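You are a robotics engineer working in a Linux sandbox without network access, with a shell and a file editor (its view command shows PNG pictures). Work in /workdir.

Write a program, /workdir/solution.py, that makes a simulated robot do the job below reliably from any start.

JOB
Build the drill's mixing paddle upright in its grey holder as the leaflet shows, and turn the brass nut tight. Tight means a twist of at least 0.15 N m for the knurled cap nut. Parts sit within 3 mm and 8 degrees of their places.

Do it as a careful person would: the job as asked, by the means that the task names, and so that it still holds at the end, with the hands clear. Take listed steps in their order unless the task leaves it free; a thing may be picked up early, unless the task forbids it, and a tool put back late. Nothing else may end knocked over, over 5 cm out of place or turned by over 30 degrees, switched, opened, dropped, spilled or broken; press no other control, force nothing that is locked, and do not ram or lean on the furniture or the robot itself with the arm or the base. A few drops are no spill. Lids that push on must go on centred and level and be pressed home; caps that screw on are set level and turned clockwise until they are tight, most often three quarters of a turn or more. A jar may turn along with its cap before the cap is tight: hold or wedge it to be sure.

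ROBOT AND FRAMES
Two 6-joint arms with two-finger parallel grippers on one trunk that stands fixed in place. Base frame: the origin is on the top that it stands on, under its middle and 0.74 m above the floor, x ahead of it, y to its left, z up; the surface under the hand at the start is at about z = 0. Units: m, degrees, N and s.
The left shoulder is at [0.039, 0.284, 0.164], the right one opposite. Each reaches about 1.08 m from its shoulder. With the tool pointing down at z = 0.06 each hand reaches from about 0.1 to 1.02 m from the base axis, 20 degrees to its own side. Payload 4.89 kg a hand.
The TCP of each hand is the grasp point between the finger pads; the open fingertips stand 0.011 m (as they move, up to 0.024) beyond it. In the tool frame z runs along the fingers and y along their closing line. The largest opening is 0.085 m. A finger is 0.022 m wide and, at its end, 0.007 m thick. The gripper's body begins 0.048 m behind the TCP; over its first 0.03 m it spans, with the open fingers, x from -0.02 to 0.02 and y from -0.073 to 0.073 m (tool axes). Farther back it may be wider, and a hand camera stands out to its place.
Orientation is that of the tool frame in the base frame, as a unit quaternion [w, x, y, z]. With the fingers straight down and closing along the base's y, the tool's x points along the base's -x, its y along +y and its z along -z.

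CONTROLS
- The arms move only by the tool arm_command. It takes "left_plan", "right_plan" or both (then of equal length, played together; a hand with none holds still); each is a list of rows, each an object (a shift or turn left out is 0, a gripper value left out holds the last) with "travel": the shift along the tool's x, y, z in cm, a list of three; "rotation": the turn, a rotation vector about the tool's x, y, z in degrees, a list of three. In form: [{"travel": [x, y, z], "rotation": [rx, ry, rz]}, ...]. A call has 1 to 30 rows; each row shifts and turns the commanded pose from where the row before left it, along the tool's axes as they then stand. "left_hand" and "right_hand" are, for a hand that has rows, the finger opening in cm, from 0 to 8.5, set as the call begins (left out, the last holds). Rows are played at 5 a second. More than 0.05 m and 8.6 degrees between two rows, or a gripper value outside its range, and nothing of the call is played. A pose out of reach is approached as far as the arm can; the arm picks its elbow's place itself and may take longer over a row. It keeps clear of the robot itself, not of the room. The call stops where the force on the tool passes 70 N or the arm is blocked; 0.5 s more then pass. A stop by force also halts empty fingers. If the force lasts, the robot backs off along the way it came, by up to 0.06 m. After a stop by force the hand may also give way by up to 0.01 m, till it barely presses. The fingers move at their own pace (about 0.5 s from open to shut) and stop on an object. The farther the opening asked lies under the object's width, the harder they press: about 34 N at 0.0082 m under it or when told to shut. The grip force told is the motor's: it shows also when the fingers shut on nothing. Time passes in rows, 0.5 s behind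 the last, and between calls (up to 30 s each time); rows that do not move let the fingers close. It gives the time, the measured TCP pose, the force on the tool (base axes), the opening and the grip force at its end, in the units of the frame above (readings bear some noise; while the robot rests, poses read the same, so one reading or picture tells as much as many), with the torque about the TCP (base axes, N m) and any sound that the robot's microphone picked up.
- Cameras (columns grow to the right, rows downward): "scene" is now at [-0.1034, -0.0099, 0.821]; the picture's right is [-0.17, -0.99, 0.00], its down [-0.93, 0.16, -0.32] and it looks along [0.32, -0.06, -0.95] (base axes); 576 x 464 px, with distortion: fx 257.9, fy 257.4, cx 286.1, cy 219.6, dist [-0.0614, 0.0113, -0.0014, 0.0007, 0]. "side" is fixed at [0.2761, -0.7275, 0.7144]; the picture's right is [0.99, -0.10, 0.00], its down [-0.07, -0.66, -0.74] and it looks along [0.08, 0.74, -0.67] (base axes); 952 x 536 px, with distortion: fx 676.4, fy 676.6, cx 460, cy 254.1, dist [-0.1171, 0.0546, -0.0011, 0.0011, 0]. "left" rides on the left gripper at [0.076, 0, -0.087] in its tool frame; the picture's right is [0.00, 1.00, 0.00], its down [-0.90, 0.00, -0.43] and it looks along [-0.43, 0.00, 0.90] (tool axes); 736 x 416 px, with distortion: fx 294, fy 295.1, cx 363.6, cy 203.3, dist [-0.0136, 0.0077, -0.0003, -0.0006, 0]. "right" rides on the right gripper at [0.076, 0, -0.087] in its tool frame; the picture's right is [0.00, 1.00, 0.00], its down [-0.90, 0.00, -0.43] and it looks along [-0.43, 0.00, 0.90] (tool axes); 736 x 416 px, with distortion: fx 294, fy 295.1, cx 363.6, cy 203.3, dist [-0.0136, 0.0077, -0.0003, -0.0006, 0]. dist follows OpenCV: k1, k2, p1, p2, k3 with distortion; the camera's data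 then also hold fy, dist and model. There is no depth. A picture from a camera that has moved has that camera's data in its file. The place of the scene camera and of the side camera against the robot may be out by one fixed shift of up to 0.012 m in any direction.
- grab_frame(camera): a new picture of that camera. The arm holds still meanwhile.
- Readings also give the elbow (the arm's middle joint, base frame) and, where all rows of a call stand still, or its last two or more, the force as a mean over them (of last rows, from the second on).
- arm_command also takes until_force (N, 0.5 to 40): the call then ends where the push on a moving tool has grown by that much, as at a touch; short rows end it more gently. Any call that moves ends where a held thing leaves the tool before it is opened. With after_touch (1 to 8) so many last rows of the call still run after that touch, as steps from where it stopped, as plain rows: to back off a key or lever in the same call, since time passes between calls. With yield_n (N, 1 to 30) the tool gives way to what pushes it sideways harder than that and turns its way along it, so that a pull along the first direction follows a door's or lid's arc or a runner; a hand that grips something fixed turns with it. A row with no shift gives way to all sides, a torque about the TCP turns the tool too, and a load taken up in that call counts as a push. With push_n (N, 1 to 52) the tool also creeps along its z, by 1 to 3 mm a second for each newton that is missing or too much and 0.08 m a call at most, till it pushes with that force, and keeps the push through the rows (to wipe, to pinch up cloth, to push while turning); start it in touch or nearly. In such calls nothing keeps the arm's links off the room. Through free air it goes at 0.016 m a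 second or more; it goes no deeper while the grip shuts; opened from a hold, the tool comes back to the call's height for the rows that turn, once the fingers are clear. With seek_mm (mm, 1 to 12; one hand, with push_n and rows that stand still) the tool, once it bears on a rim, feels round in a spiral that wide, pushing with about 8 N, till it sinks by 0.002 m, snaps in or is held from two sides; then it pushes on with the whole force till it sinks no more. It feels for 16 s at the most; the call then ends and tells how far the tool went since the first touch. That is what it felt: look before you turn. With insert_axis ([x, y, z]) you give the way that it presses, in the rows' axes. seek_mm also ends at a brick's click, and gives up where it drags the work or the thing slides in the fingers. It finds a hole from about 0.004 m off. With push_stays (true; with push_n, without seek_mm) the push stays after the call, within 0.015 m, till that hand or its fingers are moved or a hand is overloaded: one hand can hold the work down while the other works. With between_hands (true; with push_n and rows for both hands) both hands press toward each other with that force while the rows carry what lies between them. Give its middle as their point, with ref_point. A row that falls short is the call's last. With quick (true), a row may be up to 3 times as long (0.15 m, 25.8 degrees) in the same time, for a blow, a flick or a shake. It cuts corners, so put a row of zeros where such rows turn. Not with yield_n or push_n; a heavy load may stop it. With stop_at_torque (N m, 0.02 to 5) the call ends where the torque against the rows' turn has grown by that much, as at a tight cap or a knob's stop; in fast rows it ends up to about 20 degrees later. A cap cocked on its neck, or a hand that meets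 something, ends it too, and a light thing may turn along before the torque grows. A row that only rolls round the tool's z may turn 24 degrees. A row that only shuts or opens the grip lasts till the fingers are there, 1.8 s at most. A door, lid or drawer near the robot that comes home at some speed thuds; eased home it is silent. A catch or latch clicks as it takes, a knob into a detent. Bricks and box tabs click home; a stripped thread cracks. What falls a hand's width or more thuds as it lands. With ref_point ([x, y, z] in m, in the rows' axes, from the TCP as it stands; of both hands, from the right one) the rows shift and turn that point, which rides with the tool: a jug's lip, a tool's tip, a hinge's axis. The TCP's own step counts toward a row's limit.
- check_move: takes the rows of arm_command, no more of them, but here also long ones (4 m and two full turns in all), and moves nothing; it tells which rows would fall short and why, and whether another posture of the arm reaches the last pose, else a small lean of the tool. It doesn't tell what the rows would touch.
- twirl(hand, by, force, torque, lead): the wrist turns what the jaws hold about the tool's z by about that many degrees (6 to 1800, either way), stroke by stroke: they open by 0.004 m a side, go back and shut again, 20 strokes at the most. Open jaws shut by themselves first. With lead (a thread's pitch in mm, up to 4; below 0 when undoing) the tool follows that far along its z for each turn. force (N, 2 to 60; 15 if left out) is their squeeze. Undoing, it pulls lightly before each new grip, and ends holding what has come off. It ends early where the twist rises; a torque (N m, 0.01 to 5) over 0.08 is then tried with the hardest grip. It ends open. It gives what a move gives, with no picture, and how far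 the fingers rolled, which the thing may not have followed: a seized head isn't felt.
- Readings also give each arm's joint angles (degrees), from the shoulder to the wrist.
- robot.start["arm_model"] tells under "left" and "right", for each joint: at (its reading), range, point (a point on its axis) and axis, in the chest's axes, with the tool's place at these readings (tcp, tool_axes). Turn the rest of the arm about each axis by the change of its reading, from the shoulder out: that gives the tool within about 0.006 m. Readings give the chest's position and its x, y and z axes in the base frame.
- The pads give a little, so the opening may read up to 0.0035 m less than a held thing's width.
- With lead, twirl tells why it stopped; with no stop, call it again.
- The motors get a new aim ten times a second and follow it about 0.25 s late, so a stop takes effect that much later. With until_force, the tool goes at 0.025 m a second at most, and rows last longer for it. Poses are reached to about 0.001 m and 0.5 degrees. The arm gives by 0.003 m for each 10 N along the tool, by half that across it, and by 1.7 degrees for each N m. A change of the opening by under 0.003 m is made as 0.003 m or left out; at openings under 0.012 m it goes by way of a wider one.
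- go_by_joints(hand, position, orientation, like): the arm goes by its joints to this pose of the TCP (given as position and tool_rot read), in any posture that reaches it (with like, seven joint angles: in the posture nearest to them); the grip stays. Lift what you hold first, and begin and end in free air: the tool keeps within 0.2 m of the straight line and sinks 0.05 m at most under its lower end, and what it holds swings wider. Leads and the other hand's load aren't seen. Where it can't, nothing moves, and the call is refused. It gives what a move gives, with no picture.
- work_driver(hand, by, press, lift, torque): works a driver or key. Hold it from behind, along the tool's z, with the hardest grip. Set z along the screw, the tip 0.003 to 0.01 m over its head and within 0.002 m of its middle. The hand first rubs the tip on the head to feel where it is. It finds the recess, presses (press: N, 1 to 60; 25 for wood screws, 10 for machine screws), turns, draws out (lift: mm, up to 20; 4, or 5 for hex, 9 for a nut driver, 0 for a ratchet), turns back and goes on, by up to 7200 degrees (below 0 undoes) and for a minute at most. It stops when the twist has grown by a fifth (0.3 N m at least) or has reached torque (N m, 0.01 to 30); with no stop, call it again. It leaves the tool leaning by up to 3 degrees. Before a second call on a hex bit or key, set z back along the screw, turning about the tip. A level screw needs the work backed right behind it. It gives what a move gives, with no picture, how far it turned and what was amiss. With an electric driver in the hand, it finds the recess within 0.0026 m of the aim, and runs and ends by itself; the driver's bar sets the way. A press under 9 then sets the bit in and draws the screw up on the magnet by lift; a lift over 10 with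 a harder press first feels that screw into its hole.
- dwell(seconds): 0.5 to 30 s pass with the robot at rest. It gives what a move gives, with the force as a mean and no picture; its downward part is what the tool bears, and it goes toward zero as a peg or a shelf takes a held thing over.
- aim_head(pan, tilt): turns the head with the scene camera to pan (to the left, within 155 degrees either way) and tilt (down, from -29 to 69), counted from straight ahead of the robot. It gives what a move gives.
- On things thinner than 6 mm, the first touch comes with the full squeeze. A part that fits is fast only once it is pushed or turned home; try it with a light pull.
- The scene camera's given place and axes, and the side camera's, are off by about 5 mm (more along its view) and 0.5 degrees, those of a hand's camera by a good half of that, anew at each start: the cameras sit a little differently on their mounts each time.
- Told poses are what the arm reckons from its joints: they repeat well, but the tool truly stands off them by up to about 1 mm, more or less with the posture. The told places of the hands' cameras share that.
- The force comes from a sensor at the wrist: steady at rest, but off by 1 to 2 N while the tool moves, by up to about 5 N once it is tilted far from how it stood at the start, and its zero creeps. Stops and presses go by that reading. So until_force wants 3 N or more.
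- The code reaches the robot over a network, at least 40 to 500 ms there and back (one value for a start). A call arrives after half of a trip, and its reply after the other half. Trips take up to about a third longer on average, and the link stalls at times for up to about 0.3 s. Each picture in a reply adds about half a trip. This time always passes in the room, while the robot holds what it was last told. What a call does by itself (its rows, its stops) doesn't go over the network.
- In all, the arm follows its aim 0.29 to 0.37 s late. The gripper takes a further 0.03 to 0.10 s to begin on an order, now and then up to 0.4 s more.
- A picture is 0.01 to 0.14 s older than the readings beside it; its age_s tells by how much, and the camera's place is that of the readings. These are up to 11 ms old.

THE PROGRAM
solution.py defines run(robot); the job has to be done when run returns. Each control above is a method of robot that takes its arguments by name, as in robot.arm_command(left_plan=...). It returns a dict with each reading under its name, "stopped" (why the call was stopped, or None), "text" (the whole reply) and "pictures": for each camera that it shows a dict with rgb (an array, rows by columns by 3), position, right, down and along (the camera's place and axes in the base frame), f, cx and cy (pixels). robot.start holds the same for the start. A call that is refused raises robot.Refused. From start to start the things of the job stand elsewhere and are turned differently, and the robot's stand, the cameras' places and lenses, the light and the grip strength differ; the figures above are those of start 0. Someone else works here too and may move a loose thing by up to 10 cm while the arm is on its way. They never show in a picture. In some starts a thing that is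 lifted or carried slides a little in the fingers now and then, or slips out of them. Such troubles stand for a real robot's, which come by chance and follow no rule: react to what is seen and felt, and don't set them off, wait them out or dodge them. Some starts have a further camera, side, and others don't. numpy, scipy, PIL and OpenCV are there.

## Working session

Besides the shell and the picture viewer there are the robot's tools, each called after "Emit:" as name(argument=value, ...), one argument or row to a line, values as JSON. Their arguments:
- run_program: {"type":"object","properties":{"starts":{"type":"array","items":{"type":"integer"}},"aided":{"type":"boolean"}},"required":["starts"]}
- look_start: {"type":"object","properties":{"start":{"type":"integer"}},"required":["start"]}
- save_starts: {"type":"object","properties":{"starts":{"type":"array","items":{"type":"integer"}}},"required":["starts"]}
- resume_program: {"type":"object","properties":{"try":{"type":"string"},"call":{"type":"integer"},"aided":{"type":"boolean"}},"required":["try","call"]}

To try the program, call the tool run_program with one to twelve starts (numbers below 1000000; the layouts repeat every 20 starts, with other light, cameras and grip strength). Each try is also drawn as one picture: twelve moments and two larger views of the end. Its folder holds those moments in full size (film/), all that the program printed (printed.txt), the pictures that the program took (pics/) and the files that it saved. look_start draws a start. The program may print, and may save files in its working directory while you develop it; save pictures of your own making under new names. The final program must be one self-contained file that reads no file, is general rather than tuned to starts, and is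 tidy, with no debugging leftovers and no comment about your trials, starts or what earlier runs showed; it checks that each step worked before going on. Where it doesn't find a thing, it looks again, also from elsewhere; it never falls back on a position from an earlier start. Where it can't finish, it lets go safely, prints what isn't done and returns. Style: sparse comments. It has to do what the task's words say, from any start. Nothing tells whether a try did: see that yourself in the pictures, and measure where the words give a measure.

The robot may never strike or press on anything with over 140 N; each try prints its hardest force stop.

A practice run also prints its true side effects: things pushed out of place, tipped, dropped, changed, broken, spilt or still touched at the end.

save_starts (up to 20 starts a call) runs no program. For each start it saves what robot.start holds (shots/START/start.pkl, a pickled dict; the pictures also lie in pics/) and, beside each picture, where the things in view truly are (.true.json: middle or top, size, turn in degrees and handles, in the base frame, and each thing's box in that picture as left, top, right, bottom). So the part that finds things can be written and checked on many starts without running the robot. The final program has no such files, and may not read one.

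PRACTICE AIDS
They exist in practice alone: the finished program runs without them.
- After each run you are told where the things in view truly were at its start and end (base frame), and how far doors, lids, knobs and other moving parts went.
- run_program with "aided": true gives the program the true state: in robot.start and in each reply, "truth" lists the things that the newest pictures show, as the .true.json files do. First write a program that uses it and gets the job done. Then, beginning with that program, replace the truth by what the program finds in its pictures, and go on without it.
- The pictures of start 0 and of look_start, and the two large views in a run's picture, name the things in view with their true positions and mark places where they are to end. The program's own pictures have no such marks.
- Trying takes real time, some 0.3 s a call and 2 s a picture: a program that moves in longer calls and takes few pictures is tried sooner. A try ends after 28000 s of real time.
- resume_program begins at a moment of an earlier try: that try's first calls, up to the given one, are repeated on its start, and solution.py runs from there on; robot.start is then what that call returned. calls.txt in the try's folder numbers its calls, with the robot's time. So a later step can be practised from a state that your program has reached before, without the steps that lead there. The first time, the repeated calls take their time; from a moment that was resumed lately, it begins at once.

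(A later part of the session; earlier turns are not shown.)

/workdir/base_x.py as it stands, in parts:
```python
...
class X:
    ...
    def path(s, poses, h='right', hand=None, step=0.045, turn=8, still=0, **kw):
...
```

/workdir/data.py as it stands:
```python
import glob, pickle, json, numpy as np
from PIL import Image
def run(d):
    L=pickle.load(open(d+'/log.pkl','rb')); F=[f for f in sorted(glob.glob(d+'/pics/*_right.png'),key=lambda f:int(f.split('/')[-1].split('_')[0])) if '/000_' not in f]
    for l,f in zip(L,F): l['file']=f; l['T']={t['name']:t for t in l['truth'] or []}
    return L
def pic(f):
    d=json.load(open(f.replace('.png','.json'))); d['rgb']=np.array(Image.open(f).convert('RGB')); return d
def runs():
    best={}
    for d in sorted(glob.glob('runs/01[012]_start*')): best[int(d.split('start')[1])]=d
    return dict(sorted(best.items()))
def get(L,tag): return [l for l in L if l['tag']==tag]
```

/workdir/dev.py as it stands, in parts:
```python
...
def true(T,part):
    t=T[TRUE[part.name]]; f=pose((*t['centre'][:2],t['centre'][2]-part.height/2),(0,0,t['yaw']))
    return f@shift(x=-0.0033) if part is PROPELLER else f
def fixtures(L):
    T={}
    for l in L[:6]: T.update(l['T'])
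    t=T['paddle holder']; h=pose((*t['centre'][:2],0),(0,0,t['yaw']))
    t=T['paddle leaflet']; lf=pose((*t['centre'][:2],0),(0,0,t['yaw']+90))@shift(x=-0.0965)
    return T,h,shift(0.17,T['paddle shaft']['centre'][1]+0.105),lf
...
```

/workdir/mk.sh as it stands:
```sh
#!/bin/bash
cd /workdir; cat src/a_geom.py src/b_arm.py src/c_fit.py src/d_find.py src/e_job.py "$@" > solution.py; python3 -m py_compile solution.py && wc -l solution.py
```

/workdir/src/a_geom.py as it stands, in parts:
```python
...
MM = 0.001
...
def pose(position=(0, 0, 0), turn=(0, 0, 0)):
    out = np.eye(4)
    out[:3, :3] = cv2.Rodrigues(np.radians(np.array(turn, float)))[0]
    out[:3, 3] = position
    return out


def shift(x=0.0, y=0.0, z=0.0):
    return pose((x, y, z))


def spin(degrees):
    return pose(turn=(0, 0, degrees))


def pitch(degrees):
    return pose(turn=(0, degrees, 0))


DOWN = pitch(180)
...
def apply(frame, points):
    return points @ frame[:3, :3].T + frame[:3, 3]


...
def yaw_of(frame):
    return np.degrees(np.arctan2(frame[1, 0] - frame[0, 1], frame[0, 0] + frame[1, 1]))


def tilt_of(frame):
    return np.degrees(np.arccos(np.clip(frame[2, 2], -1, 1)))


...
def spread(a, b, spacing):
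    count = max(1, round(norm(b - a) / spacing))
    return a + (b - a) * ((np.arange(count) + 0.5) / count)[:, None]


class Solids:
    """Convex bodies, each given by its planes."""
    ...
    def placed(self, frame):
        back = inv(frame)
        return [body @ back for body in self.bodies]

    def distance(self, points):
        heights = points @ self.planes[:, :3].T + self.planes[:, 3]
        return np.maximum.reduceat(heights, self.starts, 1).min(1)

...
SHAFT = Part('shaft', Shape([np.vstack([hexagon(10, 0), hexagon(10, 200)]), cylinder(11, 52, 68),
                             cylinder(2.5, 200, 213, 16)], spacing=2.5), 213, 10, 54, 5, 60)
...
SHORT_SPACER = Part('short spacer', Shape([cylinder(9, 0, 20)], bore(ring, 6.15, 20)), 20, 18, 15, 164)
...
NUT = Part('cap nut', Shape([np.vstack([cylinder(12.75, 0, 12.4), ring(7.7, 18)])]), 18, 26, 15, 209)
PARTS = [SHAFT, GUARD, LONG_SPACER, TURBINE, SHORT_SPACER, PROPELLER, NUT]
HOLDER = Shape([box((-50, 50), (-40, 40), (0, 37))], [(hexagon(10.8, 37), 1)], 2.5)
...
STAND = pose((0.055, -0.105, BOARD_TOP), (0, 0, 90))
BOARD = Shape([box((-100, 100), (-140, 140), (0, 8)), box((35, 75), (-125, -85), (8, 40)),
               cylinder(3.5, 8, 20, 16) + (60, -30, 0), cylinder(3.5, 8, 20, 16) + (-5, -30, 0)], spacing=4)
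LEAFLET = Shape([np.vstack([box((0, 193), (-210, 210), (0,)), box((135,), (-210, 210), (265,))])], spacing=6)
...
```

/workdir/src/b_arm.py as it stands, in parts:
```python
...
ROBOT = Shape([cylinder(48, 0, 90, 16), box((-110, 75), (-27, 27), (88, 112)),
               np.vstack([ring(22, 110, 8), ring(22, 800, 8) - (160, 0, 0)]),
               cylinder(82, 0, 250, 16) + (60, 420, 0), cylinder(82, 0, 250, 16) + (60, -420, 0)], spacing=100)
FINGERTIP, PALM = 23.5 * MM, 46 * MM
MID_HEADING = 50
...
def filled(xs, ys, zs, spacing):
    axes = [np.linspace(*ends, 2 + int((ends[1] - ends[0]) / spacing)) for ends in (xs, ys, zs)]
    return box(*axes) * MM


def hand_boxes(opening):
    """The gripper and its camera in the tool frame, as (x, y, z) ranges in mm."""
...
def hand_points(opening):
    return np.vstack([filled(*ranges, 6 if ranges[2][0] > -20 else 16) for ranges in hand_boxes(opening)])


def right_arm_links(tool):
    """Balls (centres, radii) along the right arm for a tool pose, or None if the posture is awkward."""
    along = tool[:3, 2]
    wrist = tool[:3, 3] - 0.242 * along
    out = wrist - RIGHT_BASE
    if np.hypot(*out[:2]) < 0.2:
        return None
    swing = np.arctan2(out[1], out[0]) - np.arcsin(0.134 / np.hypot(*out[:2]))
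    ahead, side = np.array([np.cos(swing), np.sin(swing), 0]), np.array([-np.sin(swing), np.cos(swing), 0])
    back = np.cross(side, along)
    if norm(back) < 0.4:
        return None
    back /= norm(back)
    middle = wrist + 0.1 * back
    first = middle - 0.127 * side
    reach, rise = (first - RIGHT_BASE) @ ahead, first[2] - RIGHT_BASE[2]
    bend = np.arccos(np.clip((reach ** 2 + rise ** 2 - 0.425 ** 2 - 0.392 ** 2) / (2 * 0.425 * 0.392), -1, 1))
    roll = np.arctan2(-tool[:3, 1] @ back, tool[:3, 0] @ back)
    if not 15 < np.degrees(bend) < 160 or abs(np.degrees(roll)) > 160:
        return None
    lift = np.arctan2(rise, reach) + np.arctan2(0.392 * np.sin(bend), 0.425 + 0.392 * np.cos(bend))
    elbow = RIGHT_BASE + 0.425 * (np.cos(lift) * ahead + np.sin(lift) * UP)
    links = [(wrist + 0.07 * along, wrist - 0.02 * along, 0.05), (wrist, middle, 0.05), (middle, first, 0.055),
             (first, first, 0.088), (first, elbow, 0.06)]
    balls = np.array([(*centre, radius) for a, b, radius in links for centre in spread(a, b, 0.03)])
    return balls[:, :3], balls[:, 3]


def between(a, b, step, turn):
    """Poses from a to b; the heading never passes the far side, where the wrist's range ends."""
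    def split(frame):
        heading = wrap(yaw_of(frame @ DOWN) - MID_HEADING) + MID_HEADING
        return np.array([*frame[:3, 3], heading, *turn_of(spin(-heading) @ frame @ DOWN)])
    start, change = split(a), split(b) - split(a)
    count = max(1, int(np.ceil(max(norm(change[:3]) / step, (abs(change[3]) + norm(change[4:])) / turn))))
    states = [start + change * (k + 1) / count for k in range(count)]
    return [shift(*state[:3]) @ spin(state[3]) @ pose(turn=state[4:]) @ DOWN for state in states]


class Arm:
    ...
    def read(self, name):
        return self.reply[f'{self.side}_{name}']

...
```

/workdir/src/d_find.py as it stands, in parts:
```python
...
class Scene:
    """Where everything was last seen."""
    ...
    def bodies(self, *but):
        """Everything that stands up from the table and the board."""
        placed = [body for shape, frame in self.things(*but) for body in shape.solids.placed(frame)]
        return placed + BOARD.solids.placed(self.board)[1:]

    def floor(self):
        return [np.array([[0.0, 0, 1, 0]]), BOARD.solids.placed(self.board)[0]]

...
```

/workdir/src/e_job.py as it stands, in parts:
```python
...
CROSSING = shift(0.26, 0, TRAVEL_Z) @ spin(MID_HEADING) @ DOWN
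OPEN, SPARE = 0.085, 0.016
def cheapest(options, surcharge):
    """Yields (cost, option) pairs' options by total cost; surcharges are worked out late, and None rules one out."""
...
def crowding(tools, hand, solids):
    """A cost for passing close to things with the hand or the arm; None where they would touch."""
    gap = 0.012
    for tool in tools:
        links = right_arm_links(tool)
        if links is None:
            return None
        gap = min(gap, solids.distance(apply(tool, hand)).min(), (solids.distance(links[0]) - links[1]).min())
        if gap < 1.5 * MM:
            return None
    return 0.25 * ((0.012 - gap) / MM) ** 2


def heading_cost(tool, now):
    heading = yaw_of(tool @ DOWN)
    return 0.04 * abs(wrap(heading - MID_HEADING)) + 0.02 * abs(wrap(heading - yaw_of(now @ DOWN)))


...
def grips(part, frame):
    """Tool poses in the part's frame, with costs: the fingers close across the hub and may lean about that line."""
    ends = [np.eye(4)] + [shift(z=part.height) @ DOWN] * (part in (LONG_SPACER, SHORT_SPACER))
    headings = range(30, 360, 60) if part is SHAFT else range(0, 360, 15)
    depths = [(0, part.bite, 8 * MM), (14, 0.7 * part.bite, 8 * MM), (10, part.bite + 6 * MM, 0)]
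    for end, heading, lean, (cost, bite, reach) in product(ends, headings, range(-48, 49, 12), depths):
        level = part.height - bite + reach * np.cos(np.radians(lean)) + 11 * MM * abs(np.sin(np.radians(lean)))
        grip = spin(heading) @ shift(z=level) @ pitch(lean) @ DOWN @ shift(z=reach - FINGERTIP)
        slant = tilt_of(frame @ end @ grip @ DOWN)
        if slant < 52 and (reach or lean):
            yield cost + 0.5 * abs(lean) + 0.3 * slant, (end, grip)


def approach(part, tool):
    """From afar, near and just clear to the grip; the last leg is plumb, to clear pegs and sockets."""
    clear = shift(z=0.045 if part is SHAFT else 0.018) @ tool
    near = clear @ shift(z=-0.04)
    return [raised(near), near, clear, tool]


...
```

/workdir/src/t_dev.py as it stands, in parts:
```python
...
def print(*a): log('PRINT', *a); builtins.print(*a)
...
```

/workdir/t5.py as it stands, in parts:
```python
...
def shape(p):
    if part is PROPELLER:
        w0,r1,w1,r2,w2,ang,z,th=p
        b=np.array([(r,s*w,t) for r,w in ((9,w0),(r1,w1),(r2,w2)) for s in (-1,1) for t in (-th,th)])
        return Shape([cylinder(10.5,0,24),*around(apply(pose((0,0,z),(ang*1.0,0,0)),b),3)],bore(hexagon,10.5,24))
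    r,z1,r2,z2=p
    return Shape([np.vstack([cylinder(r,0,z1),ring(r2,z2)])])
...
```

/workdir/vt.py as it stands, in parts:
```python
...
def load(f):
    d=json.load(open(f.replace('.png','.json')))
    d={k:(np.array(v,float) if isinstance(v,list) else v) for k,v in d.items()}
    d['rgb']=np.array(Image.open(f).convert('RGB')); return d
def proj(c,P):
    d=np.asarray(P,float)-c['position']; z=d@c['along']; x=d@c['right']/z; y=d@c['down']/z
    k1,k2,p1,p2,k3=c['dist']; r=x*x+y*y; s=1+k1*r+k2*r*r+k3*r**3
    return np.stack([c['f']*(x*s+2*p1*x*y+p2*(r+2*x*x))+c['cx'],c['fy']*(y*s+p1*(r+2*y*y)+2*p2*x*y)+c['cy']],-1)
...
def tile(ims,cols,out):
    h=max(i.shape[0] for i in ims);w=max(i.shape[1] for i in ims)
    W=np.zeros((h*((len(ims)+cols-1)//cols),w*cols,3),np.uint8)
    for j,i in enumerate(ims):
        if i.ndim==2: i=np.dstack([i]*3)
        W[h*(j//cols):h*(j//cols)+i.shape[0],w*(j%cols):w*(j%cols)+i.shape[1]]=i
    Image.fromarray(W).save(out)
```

View /workdir/v/a.png

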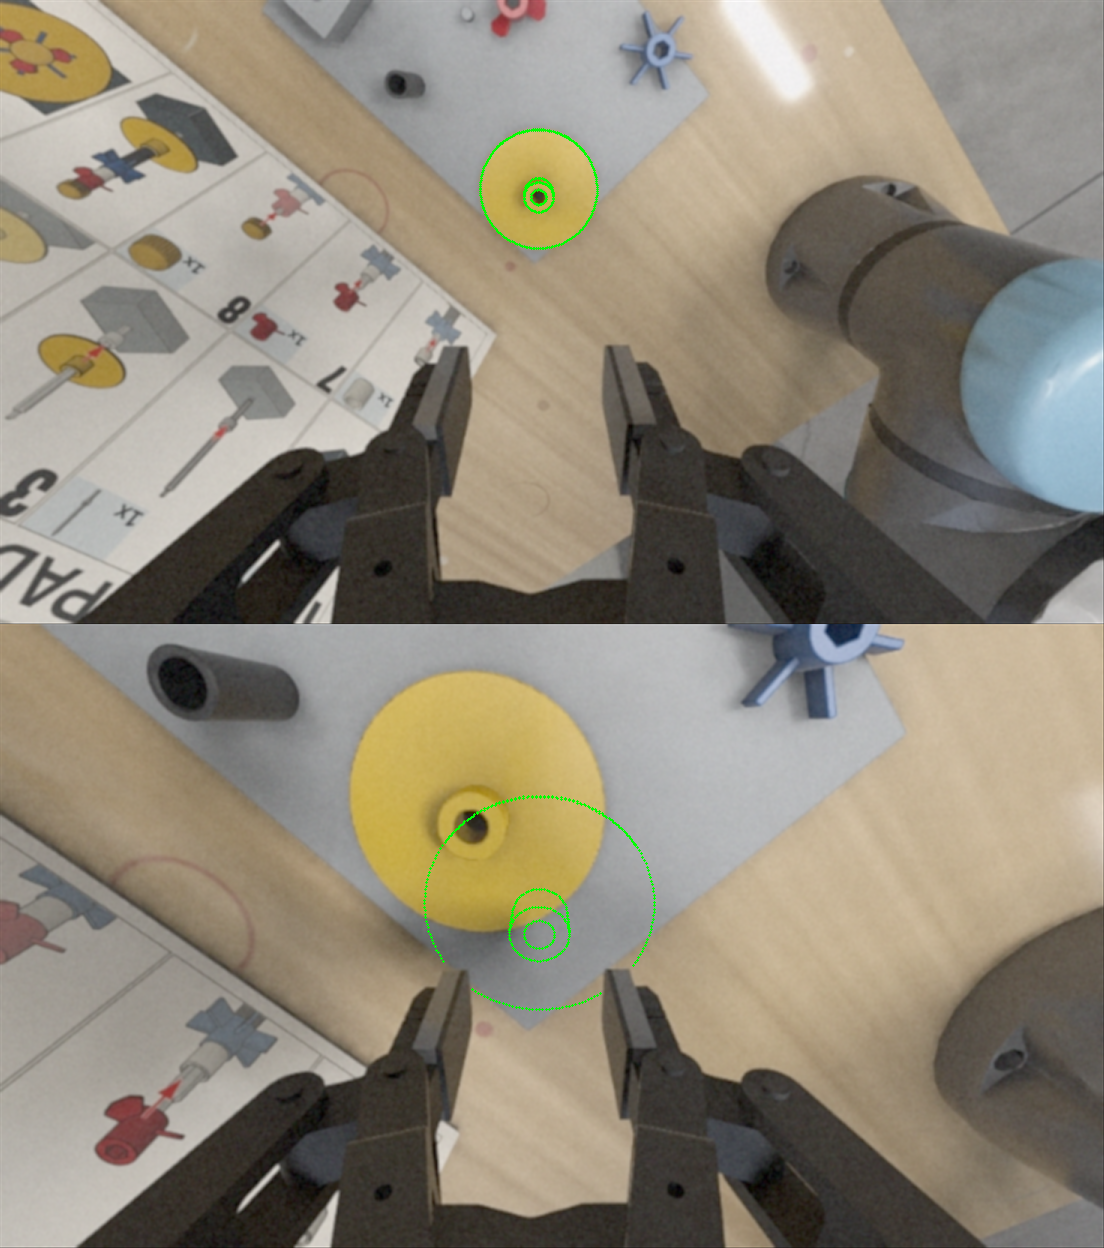

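```bash
cd /workdir && ls shots | tr '\n' ' '; ls shots/0 shots/0/pics; python3 - <<'E'
import json,glob
for s in range(20):
    T={}
    for f in glob.glob(f'shots/{s}/pics/*.true.json'):
        d=json.load(open(f))
        for t in (d if isinstance(d,list) else d['things']): T[t['name']]=t
    print(s,len(T),end='; ')
print(T['paddle holder'])
E
```

```text
0 1 10 11 12 13 14 15 16 17 18 19 2 3 4 5 6 7 8 9 shots/0:
pics
start.pkl

shots/0/pics:
000_left.json
000_left.png
000_left.true.json
000_right.json
000_right.png
000_right.true.json
000_scene.json
000_scene.png
000_scene.true.json
000_side.json
000_side.png
000_side.true.json
0 9; 1 9; 2 9; 3 9; 4 9; 5 9; 6 9; 7 10; 8 9; 9 10; 10 9; 11 9; 12 9; 13 9; 14 9; 15 9; 16 9; 17 10; 18 9; 19 9; {'name': 'paddle holder', 'centre': [0.175, -0.217, 0.019], 'size': [0.1, 0.08, 0.037], 'yaw': 153.0, 'tilt': 0, 'foot_top_z': [0.0, 0.037]}
```

```bash
cd /workdir && cat >> dev.py <<'E'
def layout(k):
    import json,glob
    T={}
    for f in glob.glob(f'shots/{k}/pics/*.true.json'):
        d=json.load(open(f))
        for t in (d if isinstance(d,list) else d['things']): T[t['name']]=t
    T,h,b,lf=fixtures([{'T':T}])
    s=Scene.__new__(Scene); s.holder,s.board,s.leaflet=h,b,lf; s.where={p:true(T,p) for p in PARTS}; s.built=[]
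    s.where[SHAFT]=b@STAND
    return s
E
cat > t21.py <<'E'
from dev import *
exec(open('src/e_job.py').read())
def options(s,part):
    frame, hand = s.where[part], hand_points(part.hub + SPARE)
    fingers = np.vstack([points[points[:, 2] > -0.015] for points in (hand, hand_points(part.hub))])
    others = Solids(s.bodies(part))
    close = Solids(s.floor() + part.shape.solids.placed(frame)[1:])
    def surcharge(option):
        way = approach(part, frame @ option[0] @ option[1])
        if min(close.distance(apply(way[-1], points)).min() for points in (fingers, hand)) < 1 * MM: return None
        return crowding([*way[:0:-1], *between(way[1], way[0], 0.07, 90)], hand, others)
    opts = [(cost + heading_cost(frame @ end @ grip, CROSSING), (end, grip)) for cost, (end, grip) in grips(part, frame)]
    for o in cheapest(opts,surcharge):
        return '%2.0f/%2.0f/%3.0f'%(tilt_of(frame@o[0]@o[1]@DOWN),surcharge(o),[c for c,x in opts if x is o][0]+surcharge(o))
    return '   NONE  '
for k in range(20):
    s=layout(k); t=time.time(); out=[]; first=[]
    for p in PARTS: first.append(options(s,p))
    for p in PARTS:
        out.append(options(s,p)); s.where[p]=s.holder@shift(z=p.seat)
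    print('%2d'%k,' | '.join(out),'%.0fs'%(time.time()-t)); print('  ',' | '.join(f if f!=o else ' '*9 for f,o in zip(first,out)))
E
python3 t21.py
```

```text
 0  0/ 0/  1 |  0/ 0/  0 |  0/ 0/  0 |  0/ 0/  0 | 12/ 6/ 16 |  0/ 0/  3 | 36/ 0/ 31 3s
             | 12/ 0/ 10 | 12/ 0/ 11 | 12/ 0/ 11 |  0/16/ 30 | 12/17/ 27 |  0/ 0/  1
 1  0/ 0/  1 |  0/ 0/  0 |  0/ 0/  0 |  0/ 0/  0 | 24/ 9/ 31 |  0/ 0/  3 | 36/24/ 54 4s
             | 12/ 0/ 10 | 12/ 0/ 11 | 12/ 0/ 10 | 12/ 5/ 15 | 12/ 6/ 17 | 12/ 0/ 13
 2  0/ 0/  1 |  0/ 0/  0 |  0/ 0/  0 |  0/ 0/  0 | 12/ 0/ 12 |  0/ 2/  2 | 24/ 3/ 22 2s
             | 12/ 0/ 10 | 12/ 5/ 17 |           |  0/ 0/  5 | 24/ 0/ 24 |  0/ 0/  1
 3  0/ 0/  1 |  0/ 0/  0 |  0/ 0/  0 |  0/ 0/  1 | 24/ 5/ 26 |  0/ 2/  2 | 12/21/ 34 3s
             |           | 12/ 0/ 11 |           | 12/ 0/ 11 | 24/ 0/ 24 |  0/ 0/  1
 4  0/ 0/  1 |  0/ 0/  0 |  0/ 0/  0 |  0/ 0/  0 | 24/ 0/ 21 |  0/ 0/  0 | 12/ 8/ 21 3s
             | 12/ 0/ 10 | 12/ 0/ 11 |           | 12/ 4/ 17 | 24/ 1/ 23 |  0/12/ 16
 5  0/ 0/  1 |  0/ 0/  0 |  0/ 0/  1 |  0/ 4/  4 |    NONE   |  0/ 2/  2 | 24/ 0/ 22 5s
             | 12/ 0/ 10 | 12/17/ 29 |           |  0/ 0/  3 | 12/ 5/ 16 | 12/14/ 32
 6  0/ 0/  1 |  0/ 0/  0 |  0/ 0/  0 |  0/ 0/  0 | 24/11/ 33 |  0/ 0/  0 |    NONE   3s
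             |           | 12/ 7/ 18 | 12/ 0/ 11 | 12/ 3/ 14 | 12/ 1/ 11 |          
 7  0/ 0/  1 |  0/ 0/  0 |  0/ 0/  0 |  0/ 0/  2 | 12/ 0/ 10 |  0/ 0/  0 | 24/ 0/ 24 2s
             | 12/ 0/ 10 |  0/ 0/  1 |           | 12/ 1/ 13 | 24/ 0/ 22 |  0/ 6/ 11
 8  0/ 0/  1 |  0/ 0/  0 |  0/ 0/  0 |  0/ 0/  0 | 24/15/ 36 |  0/ 2/  2 | 12/ 0/ 10 4s
             |           | 12/ 0/ 11 | 12/ 0/ 11 |  0/17/ 22 | 24/ 0/ 24 | 12/26/ 52
 9  0/ 0/  1 |  0/ 0/  0 |  0/ 0/  0 |  0/ 7/  7 | 12/ 6/ 16 |  0/ 0/  2 | 12/ 0/ 13 3s
             |  0/ 4/  4 | 12/ 0/ 10 |           |  0/ 0/  0 | 24/ 0/ 21 |  0/17/ 23
10  0/ 0/  1 |  0/ 0/  0 | 12/ 0/ 10 |  0/ 0/  0 | 12/ 0/ 10 |  0/ 2/  2 | 24/ 3/ 24 3s
             | 12/ 0/ 10 | 12/ 0/ 11 |           | 12/ 9/ 19 | 24/ 0/ 24 |  0/ 6/  7
11  0/ 0/  1 |  0/ 0/  0 | 12/ 0/ 12 |  0/ 0/  0 | 24/ 4/ 27 |  0/ 2/  2 | 24/ 1/ 25 4s
             |           | 36/ 3/ 33 |  0/ 6/  6 |  0/ 1/  9 | 24/ 2/ 24 | 12/ 0/ 11
12  0/ 0/  1 |  0/ 0/  0 | 12/ 1/ 12 |  0/ 0/  0 | 24/ 4/ 28 | 12/ 0/ 10 | 24/ 1/ 21 5s
             | 12/ 0/ 10 | 12/20/ 30 | 12/ 0/ 10 | 12/ 0/ 14 | 24/ 0/ 24 | 12/ 8/ 21
13  0/ 0/  1 |  0/ 0/  0 |  0/ 1/  2 |  0/ 0/  0 |  0/ 8/  9 |  0/ 2/  2 | 24/ 0/ 22 4s
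             | 12/ 0/ 10 | 36/ 1/ 31 |           | 12/ 1/ 13 | 24/ 0/ 24 |  0/ 5/  7
14  0/ 0/  1 |  0/ 0/  0 | 12/ 0/ 10 |  0/ 0/  0 | 24/ 1/ 22 |  0/ 2/  3 | 36/ 5/ 34 4s
             | 12/ 0/ 10 | 12/ 6/ 18 | 12/ 0/ 10 |  0/ 2/  6 | 24/ 0/ 22 |  0/ 1/  2
15  0/ 0/  1 |  0/ 0/  0 |  0/ 0/  0 |  0/ 0/  0 | 12/ 0/ 12 |  0/ 2/ 10 | 24/ 0/ 25 3s
             |           |  0/ 0/  1 |           |  0/ 9/ 10 | 48/ 0/ 38 | 24/ 0/ 19
16  0/ 0/  1 |  0/ 0/  0 |  0/ 0/  0 |  0/ 0/  0 | 12/10/ 24 |  0/ 2/  2 | 24/ 0/ 21 3s
             |           | 12/ 0/ 11 |           | 12/ 5/ 20 | 24/ 0/ 24 |  0/ 0/  1
17  0/ 0/  1 |  0/ 0/  0 |  0/ 0/  1 |  0/ 0/  0 | 12/ 0/ 10 |  0/ 2/  2 | 24/15/ 36 3s
             |           |  0/ 1/  2 |           | 12/ 1/ 13 | 24/ 0/ 24 |  0/ 1/  3
18  0/ 0/  1 |  0/ 0/  0 | 12/ 4/ 14 |  0/ 0/  0 | 12/ 2/ 13 |  0/ 2/  2 | 24/ 9/ 32 4s
             |           | 36/ 4/ 34 | 12/ 0/ 10 | 12/ 0/ 10 | 24/ 0/ 24 | 12/ 4/ 23
19  0/ 0/  1 |  0/ 0/  0 |  0/ 0/  0 |  0/ 0/  0 | 12/ 4/ 14 |  0/ 2/  2 | 36/ 8/ 38 3s
             |           | 12/ 0/ 11 | 24/ 0/ 19 | 12/ 4/ 17 | 36/ 0/ 30 | 12/ 5/ 18
```

```bash
cd /workdir && cat > t20.py <<'E'
from dev import *
exec(open('src/e_job.py').read())
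import sys
def fine(part, frame):
    depths = [(0, part.bite, 8 * MM), (14, 0.7 * part.bite, 8 * MM), (10, part.bite + 6 * MM, 0)]
    for heading, lean, (cost, bite, reach) in product(range(0,360,6), range(-48, 49, 8), depths[:2]):
        level = part.height - bite + reach * np.cos(np.radians(lean)) + 11 * MM * abs(np.sin(np.radians(lean)))
        yield cost,lean,spin(heading) @ shift(z=level) @ pitch(lean) @ DOWN @ shift(z=reach - FINGERTIP)
def why(s,part):
    frame=s.where[part]; boxes=[filled(*r,12) for r in hand_boxes(part.hub+SPARE)]; pts=np.vstack(boxes); idx=np.concatenate([[k]*len(b) for k,b in enumerate(boxes)])
    named=[('robot%d'%i,b) for i,b in enumerate(ROBOT.solids.bodies)]+[('leaflet',LEAFLET.solids.placed(s.leaflet)[0]),('holder',HOLDER.solids.placed(s.holder)[0])]+[(p.name,b) for p in PARTS if p is not part for b in p.shape.solids.placed(s.where[p])]+[('board%d'%i,b) for i,b in enumerate(BOARD.solids.placed(s.board))]
    S=Solids([b for _,b in named])
    def dist(p): return np.maximum.reduceat(p@S.planes[:,:3].T+S.planes[:,3],S.starts,1)
    res=[]
    for cost,lean,grip in fine(part,frame):
        way=approach(part,frame@grip); worst=(1,''); wl=(1,'')
        for tool in [*way[:0:-1],*between(way[1],way[0],0.07,90)]:
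            links=right_arm_links(tool)
            if links is None: worst=(-1,'posture'); break
            d=dist(apply(tool,pts)); i,j=np.unravel_index(d.argmin(),d.shape)
            if d[i,j]<worst[0]: worst=(d[i,j],'box%d %s z%.0f'%(idx[i],named[j][0],tool[2,3]*1000))
            d=dist(links[0])-links[1][:,None]; i,j=np.unravel_index(d.argmin(),d.shape)
            if d[i,j]<wl[0]: wl=(d[i,j],'link%d r%.0f %s'%(i,links[1][i]*1000,named[j][0]))
            if worst[0]<0: break
        res.append((worst[0]*1000,worst[1],wl[0]*1000,wl[1],cost,yaw_of(way[-1]@DOWN),lean))
    ok=[r for r in res if r[0]>1.5]
    print(len(ok),'hand-free')
    for r in sorted(ok,key=lambda r:-min(r[0],r[2]))[:5]+sorted(ok,key=lambda r:abs(r[6])-r[0])[:5]: print('  %.1f %s | %.1f %s cost %.0f yaw %.0f lean %.0f'%r)
for k,part in ((6,NUT),(5,SHORT_SPACER)):
    s=layout(k); why(s,part)
    for p in PARTS[:PARTS.index(part)]: s.where[p]=s.holder@shift(z=p.seat)
    why(s,part)
E
python3 t20.py
```

```text
43 hand-free
  2.6 box0 board0 z32 | 2.6 link10 r88 robot4 cost 14 yaw -88 lean 8
  2.6 box0 board0 z32 | 4.2 link10 r88 robot4 cost 14 yaw -82 lean 8
  2.6 box0 board0 z32 | 8.7 link10 r88 robot4 cost 14 yaw -70 lean 8
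  2.6 box4 board0 z32 | 4.2 link10 r88 robot4 cost 14 yaw 98 lean -8
  2.6 box4 board0 z32 | 6.2 link10 r88 robot4 cost 14 yaw 104 lean -8
  2.6 box4 board0 z32 | 2.4 link10 r88 robot4 cost 14 yaw -100 lean 8
  2.6 box4 board0 z32 | 2.0 link10 r88 robot4 cost 14 yaw -94 lean 8
  2.6 box0 board0 z32 | 2.6 link10 r88 robot4 cost 14 yaw -88 lean 8
  2.6 box0 board0 z32 | 4.2 link10 r88 robot4 cost 14 yaw -82 lean 8
  2.6 box0 board0 z32 | 8.7 link10 r88 robot4 cost 14 yaw -70 lean 8
10 hand-free
  2.6 box0 board0 z32 | -6.6 link10 r88 propeller cost 14 yaw -82 lean 8
  2.6 box0 board0 z32 | -6.9 link10 r88 propeller cost 14 yaw -88 lean 8
  2.6 box4 board0 z32 | -7.6 link10 r88 propeller cost 14 yaw -94 lean 8
  2.6 box0 board0 z32 | -7.6 link10 r88 propeller cost 14 yaw 86 lean -8
  2.6 box0 board0 z32 | -8.8 link10 r88 propeller cost 14 yaw 80 lean -8
  2.6 box4 board0 z32 | -8.8 link10 r88 propeller cost 14 yaw -100 lean 8
  2.6 box4 board0 z32 | -7.6 link10 r88 propeller cost 14 yaw -94 lean 8
  2.6 box0 board0 z32 | -6.9 link10 r88 propeller cost 14 yaw -88 lean 8
  2.6 box0 board0 z32 | -6.6 link10 r88 propeller cost 14 yaw -82 lean 8
  2.6 box0 board0 z32 | -8.8 link10 r88 propeller cost 14 yaw 80 lean -8
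476 hand-free
  16.8 box8 robot1 z33 | 20.1 link12 r60 robot4 cost 14 yaw 103 lean 0
  16.4 box8 robot1 z33 | 20.1 link12 r60 robot4 cost 14 yaw 109 lean 0
  16.0 box4 board0 z33 | 20.1 link12 r60 robot4 cost 14 yaw 115 lean 0
  15.9 box8 robot1 z28 | 20.8 link12 r60 robot4 cost 0 yaw 97 lean 0
  15.9 box8 robot1 z33 | 20.1 link12 r60 robot4 cost 14 yaw 97 lean 0
  16.8 box8 robot1 z33 | 20.1 link12 r60 robot4 cost 14 yaw 103 lean 0
  16.4 box8 robot1 z33 | 20.1 link12 r60 robot4 cost 14 yaw 109 lean 0
  16.0 box4 board0 z33 | 20.1 link12 r60 robot4 cost 14 yaw 115 lean 0
  15.9 box8 robot1 z28 | 20.8 link12 r60 robot4 cost 0 yaw 97 lean 0
  15.9 box8 robot1 z33 | 20.1 link12 r60 robot4 cost 14 yaw 97 lean 0
56 hand-free
  3.6 box3 robot1 z51 | 43.2 link10 r88 turbine cost 14 yaw 49 lean 48
  2.1 box8 board1 z29 | 43.2 link10 r88 turbine cost 0 yaw 49 lean 48
  3.0 box3 robot1 z35 | -10.3 link10 r88 shaft cost 14 yaw 79 lean 24
  6.7 box6 splash guard z53 | -11.4 link10 r88 shaft cost 14 yaw 73 lean 16
  4.5 box8 turbine z53 | -12.0 link10 r88 shaft cost 14 yaw 79 lean 16
  11.7 box8 turbine z48 | -24.6 link10 r88 shaft cost 0 yaw -89 lean -8
  11.7 box8 turbine z52 | -20.1 link10 r88 shaft cost 14 yaw -89 lean -8
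  3.6 box8 turbine z28 | -22.5 link10 r88 shaft cost 0 yaw -83 lean 0
  3.6 box8 turbine z33 | -18.0 link10 r88 shaft cost 14 yaw -83 lean 0
  3.2 box2 splash guard z46 | -22.5 link10 r88 shaft cost 0 yaw -101 lean 0
```

```bash
cd /workdir && ls runs/014_start4/film | head -20; cat vt.py; cat runs/014_start4/pics/000_side.json; ls runs/014_start4/pics | head
```

```text
00_0s.png
01_22s.png
02_50s.png
03_66s.png
04_90s.png
05_109s.png
06_139s.png
07_164s.png
08_207s.png
09_244s.png
10_373s.png
11_459s.png
import numpy as np, json, cv2, glob
from PIL import Image
def load(f):
    d=json.load(open(f.replace('.png','.json')))
    d={k:(np.array(v,float) if isinstance(v,list) else v) for k,v in d.items()}
    d['rgb']=np.array(Image.open(f).convert('RGB')); return d
def proj(c,P):
    d=np.asarray(P,float)-c['position']; z=d@c['along']; x=d@c['right']/z; y=d@c['down']/z
    k1,k2,p1,p2,k3=c['dist']; r=x*x+y*y; s=1+k1*r+k2*r*r+k3*r**3
    return np.stack([c['f']*(x*s+2*p1*x*y+p2*(r+2*x*x))+c['cx'],c['fy']*(y*s+p1*(r+2*y*y)+2*p2*x*y)+c['cy']],-1)
def rect(c,o,u,v,half,res,grid=0.005,gain=1.0):
    hu,hv=half if isinstance(half,tuple) else (half,half)
    a=np.arange(-hu,hu+res/2,res); b=np.arange(-hv,hv+res/2,res); A,B=np.meshgrid(a,b)
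    P=np.array(o)+A[...,None]*np.array(u)+B[...,None]*np.array(v)
    uv=proj(c,P).astype(np.float32)
    im=cv2.remap(c['rgb'],uv[...,0],uv[...,1],cv2.INTER_CUBIC)
    im=np.clip((im/255.)**0.7*255*gain,0,255).astype(np.uint8)
    if grid:
        for g in np.arange(-(hu//grid)*grid,hu,grid):
            for h in np.arange(-(hv//grid)*grid,hv,grid):
                i,j=int(round((h+hv)/res)),int(round((g+hu)/res))
                im[max(i-1,0):i+1,max(j-1,0):j+1]=(0,255,0) if abs(g)>1e-6 and abs(h)>1e-6 else (255,0,255)
    return im
def tile(ims,cols,out):
    h=max(i.shape[0] for i in ims);w=max(i.shape[1] for i in ims)
    W=np.zeros((h*((len(ims)+cols-1)//cols),w*cols,3),np.uint8)
    for j,i in enumerate(ims):
        if i.ndim==2: i=np.dstack([i]*3)
        W[h*(j//cols):h*(j//cols)+i.shape[0],w*(j%cols):w*(j%cols)+i.shape[1]]=i
    Image.fromarray(W).save(out)
{"position": [0.4733, -0.4848, 0.9653], "right": [0.8504, 0.5262, 0.0], "down": [0.4243, -0.6857, -0.5914], "along": [-0.3112, 0.5029, -0.8064], "f": 646.9, "cx": 460.0, "cy": 254.1, "fy": 647.1, "dist": [-0.1171, 0.0546, -0.0011, 0.0011, 0], "model": "radial", "age_s": 0.038}000_left.json
000_left.png
000_right.json
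000_right.png
000_scene.json
000_scene.png
000_side.json
000_side.png
008_right.json
008_right.png
```

```bash
cd /workdir && cat > t22.py <<'E'
from dev import *
import vt,pickle,os
out=[]
for k in range(20):
    st=pickle.load(open(f'shots/{k}/start.pkl','rb'))
    w,x,y,z=st['right_tool_rot']; tool=pose(st['right_position'],Rotation.from_quat([x,y,z,w]).as_rotvec(degrees=True))
    C,R=right_arm_links(tool)
    for cam in ('side','scene'):
        f=f'shots/{k}/pics/000_{cam}.png'
        if not os.path.exists(f): continue
        c=vt.load(f); px=vt.proj(c,C); i=R.argmax(); H,W=c['rgb'].shape[:2]
        d=(C-c['position'])@c['along']
        if d[i]>0.15 and 20<px[i,0]<W-20 and 20<px[i,1]<H-20:
            im=c['rgb'].copy()
            for p,r,dd in zip(px,R,d):
                if dd>0.1: cv2.circle(im,(int(p[0]),int(p[1])),int(r*c['f']/dd),(0,255,0),1)
            out.append(im); print(k,cam,px[i])
tile(out[:4],2,'v/a.png')
E
python3 t22.py
```

```text
3 side [845.89 167.95]
4 side [601.83 444.04]
7 side [908.35  23.8 ]
10 scene [529.45  52.33]
13 side [486.58  59.25]
13 scene [505.11  57.34]
14 side [794.16  58.87]
16 side [894.74  27.06]
17 scene [502.35  59.02]
18 side [819.16 117.71]
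19 scene [476.03  28.6 ]
```

View /workdir/v/a.png

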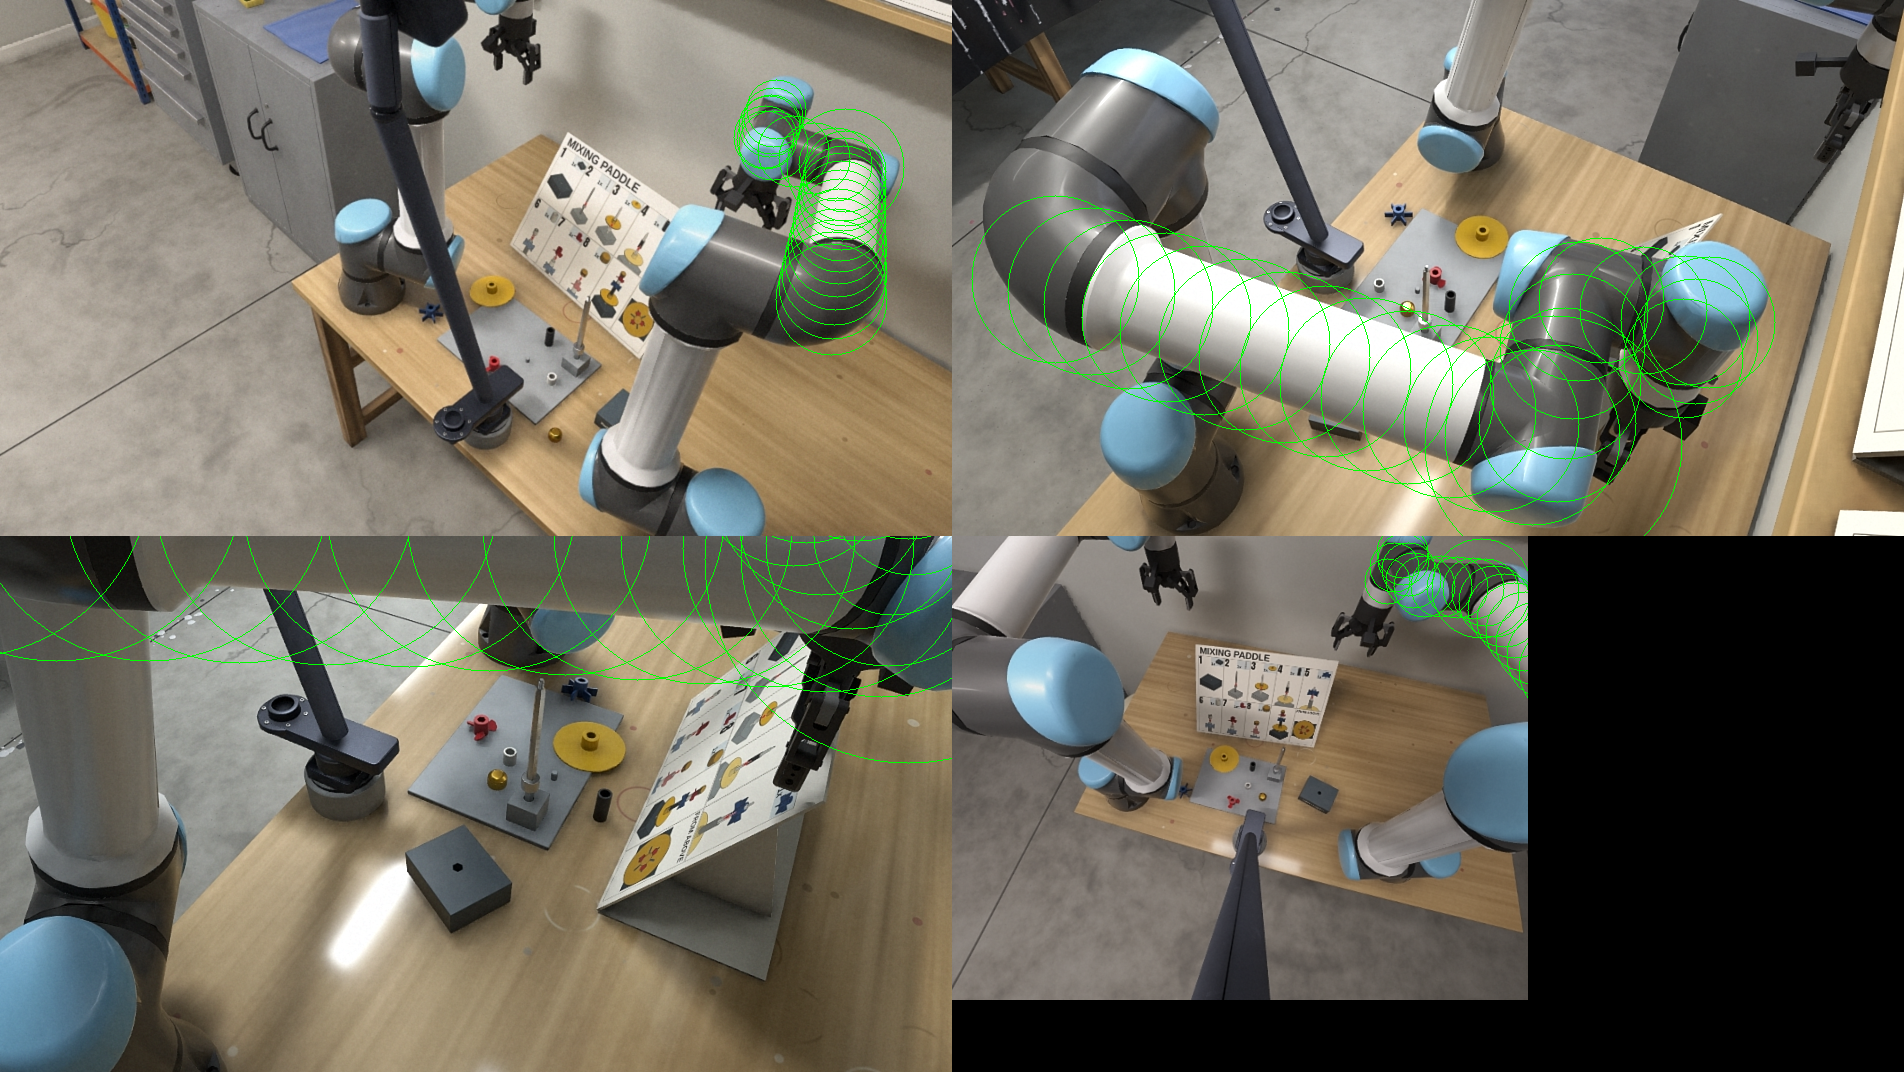

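```bash
cd /workdir && python3 - <<'E'
import re
p='src/b_arm.py'; s=open(p).read()
old=s[s.index("    links = [(wrist + 0.07"):s.index("def between")]
new='''    links = [(wrist + 0.07 * along, wrist - 0.03 * along), (wrist, middle + 0.04 * back),
             (middle, first - 0.04 * side), (first, elbow)]
    return np.vstack([spread(a, b, 0.02) for a, b in links])


'''
s=s.replace(old,new).replace('"""Balls (centres, radii) along the right arm for a tool pose, or None if the posture is awkward."""','"""Points along the middle of the right arm for a tool pose, or None if the posture is awkward."""')
s=s.replace("FINGERTIP, PALM = 23.5 * MM, 46 * MM","FINGERTIP, PALM, LINK_RADIUS = 23.5 * MM, 46 * MM, 49 * MM")
open(p,'w').write(s)
p='src/e_job.py'; s=open(p).read()
s=s.replace("(solids.distance(links[0]) - links[1]).min())","solids.distance(links).min() - LINK_RADIUS)")
s=s.replace("range(30, 360, 60) if part is SHAFT else range(0, 360, 15)","range(30, 360, 60) if part is SHAFT else range(0, 360, 10)").replace("range(-48, 49, 12), depths","range(-48, 49, 8), depths")
open(p,'w').write(s)
E
python3 t21.py
```

```text
 0  0/ 0/  1 |  0/ 0/  0 |  0/ 0/  0 |  0/ 0/  0 |  8/ 3/  9 |  0/ 0/  3 |  0/ 2/  2 2s
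             |           |           |           |           |  0/ 1/  4 |  0/ 1/  1
 1  0/ 0/  1 |  0/ 0/  0 |  0/ 0/  0 |  0/ 0/  0 |  0/ 0/  2 |  0/ 0/  3 |  8/ 3/ 12 3s
             |           |           |           | 16/ 0/ 15 |           |          
 2  0/ 0/  1 |  0/ 0/  0 |  0/ 0/  0 |  0/ 0/  0 |  0/ 0/  1 |  0/ 2/  2 |  8/ 1/  9 2s
             |  0/ 2/  2 |  8/ 0/  9 |           |           |           |  0/ 0/  1
 3  0/ 0/  1 |  0/ 0/  0 |  0/ 0/  0 |  0/ 0/  1 |  0/ 0/  1 |  0/ 2/  2 |  0/ 1/  1 2s
             |           |           |           |  8/ 0/  7 |           |          
 4  0/ 0/  1 |  0/ 0/  0 |  0/ 0/  0 |  8/ 0/  7 | 16/ 1/ 15 |  0/ 0/  0 |  0/ 2/  6 4s
             |           |           |           |           |  0/ 0/  3 |  0/ 8/ 15
 5  0/ 0/  1 |  0/ 0/  0 |  0/ 0/  1 |  0/ 0/  0 |  8/ 1/ 16 |  0/ 2/  2 | 16/ 5/ 20 4s
             |  0/ 1/  1 |  8/ 1/ 11 |           |  0/ 0/  3 |           |          
 6  0/ 0/  1 |  0/ 0/  0 |  0/ 0/  0 |  8/ 0/  6 |  0/ 2/  4 |  0/ 0/  0 |  8/ 9/ 24 2s
             |           |  8/ 0/  9 |           |  8/ 4/ 11 |           |  0/ 0/  2
 7  0/ 0/  1 |  0/ 0/  0 |  0/ 0/  0 |  0/ 0/  2 |  0/ 0/  1 |  0/ 0/  0 |  0/ 2/  6 2s
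             |  0/ 2/  2 |           |           |  0/ 3/  3 |           |  0/ 6/ 11
 8  0/ 0/  1 |  0/ 0/  0 |  0/ 0/  0 |  8/ 0/  6 |  0/ 1/  6 |  0/ 2/  2 |  0/ 5/  5 4s
             |           |           |           |  0/13/ 18 |           |  8/11/ 21
 9  0/ 0/  1 |  0/ 0/  0 |  0/ 0/  0 |  8/ 0/  6 |  0/ 0/  0 |  0/ 0/  2 |  0/ 1/  4 2s
             |           |           |           |  0/ 1/  1 |           |  0/ 8/ 12
10  0/ 0/  1 |  0/ 0/  0 |  0/ 0/  0 |  0/ 0/  0 |  0/ 1/  1 |  0/ 2/  2 |  0/ 2/  6 2s
             |  0/ 2/  2 |           |           |           |           |  0/ 6/  7
11  0/ 0/  1 |  0/ 0/  0 |  0/ 0/  3 |  0/ 0/  0 |  0/ 4/  4 |  0/ 2/  2 |  8/ 0/ 10 4s
             |           | 16/ 3/ 25 |           |  0/ 1/  9 |           |  8/ 0/  8
12  0/ 0/  1 |  0/ 0/  0 |  0/ 0/  2 |  0/ 0/  0 |  8/ 5/ 16 |  0/ 2/  2 | 16/ 0/ 16 5s
             |           | 16/ 4/ 25 |           |  8/ 1/ 12 |           | 16/ 4/ 18
13  0/ 0/  1 |  0/ 0/  0 |  0/ 1/  2 |  0/ 0/  0 |  0/ 1/  1 |  0/ 2/  2 |  0/ 2/  2 4s
             |           | 24/ 1/ 29 |           |  0/ 0/  1 |           |          
14  0/ 0/  1 |  0/ 0/  0 |  0/ 0/  0 |  0/ 0/  0 |  0/ 0/  0 |  0/ 2/  3 |  0/ 2/  2 2s
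             |  0/ 2/  2 |  8/ 0/  9 |           |  0/ 2/  3 |           |  0/ 1/  2
15  0/ 0/  1 |  0/ 0/  0 |  0/ 0/  0 |  0/ 0/  0 |  0/ 0/  2 |  0/ 2/ 10 | 16/ 0/ 13 2s
             |           |           |           |           |           |          
16  0/ 0/  1 |  0/ 0/  0 |  0/ 0/  0 |  0/ 0/  0 |  8/ 1/ 12 |  0/ 2/  2 |  0/ 2/  2 3s
             |           |           |           |           |           |  0/ 1/  1
17  0/ 0/  1 |  0/ 0/  0 |  0/ 0/  0 |  0/ 0/  0 |  0/ 1/  1 |  0/ 2/  2 |  0/ 2/  2 2s
             |           |  0/ 0/  3 |           |  0/ 0/  1 |           |          
18  0/ 0/  1 |  0/ 0/  0 |  0/ 4/  5 |  0/ 0/  0 |  8/ 0/  6 |  0/ 2/  2 |  0/ 2/  6 5s
             |           | 24/ 7/ 35 |           |           |           | 16/ 0/ 18
19  0/ 0/  1 |  0/ 0/  0 |  0/ 0/  0 |  0/ 0/  0 | 16/ 4/ 17 |  0/ 2/  2 | 16/ 2/ 20 4s
             |           |           |           |           |           | 16/ 0/ 17
```

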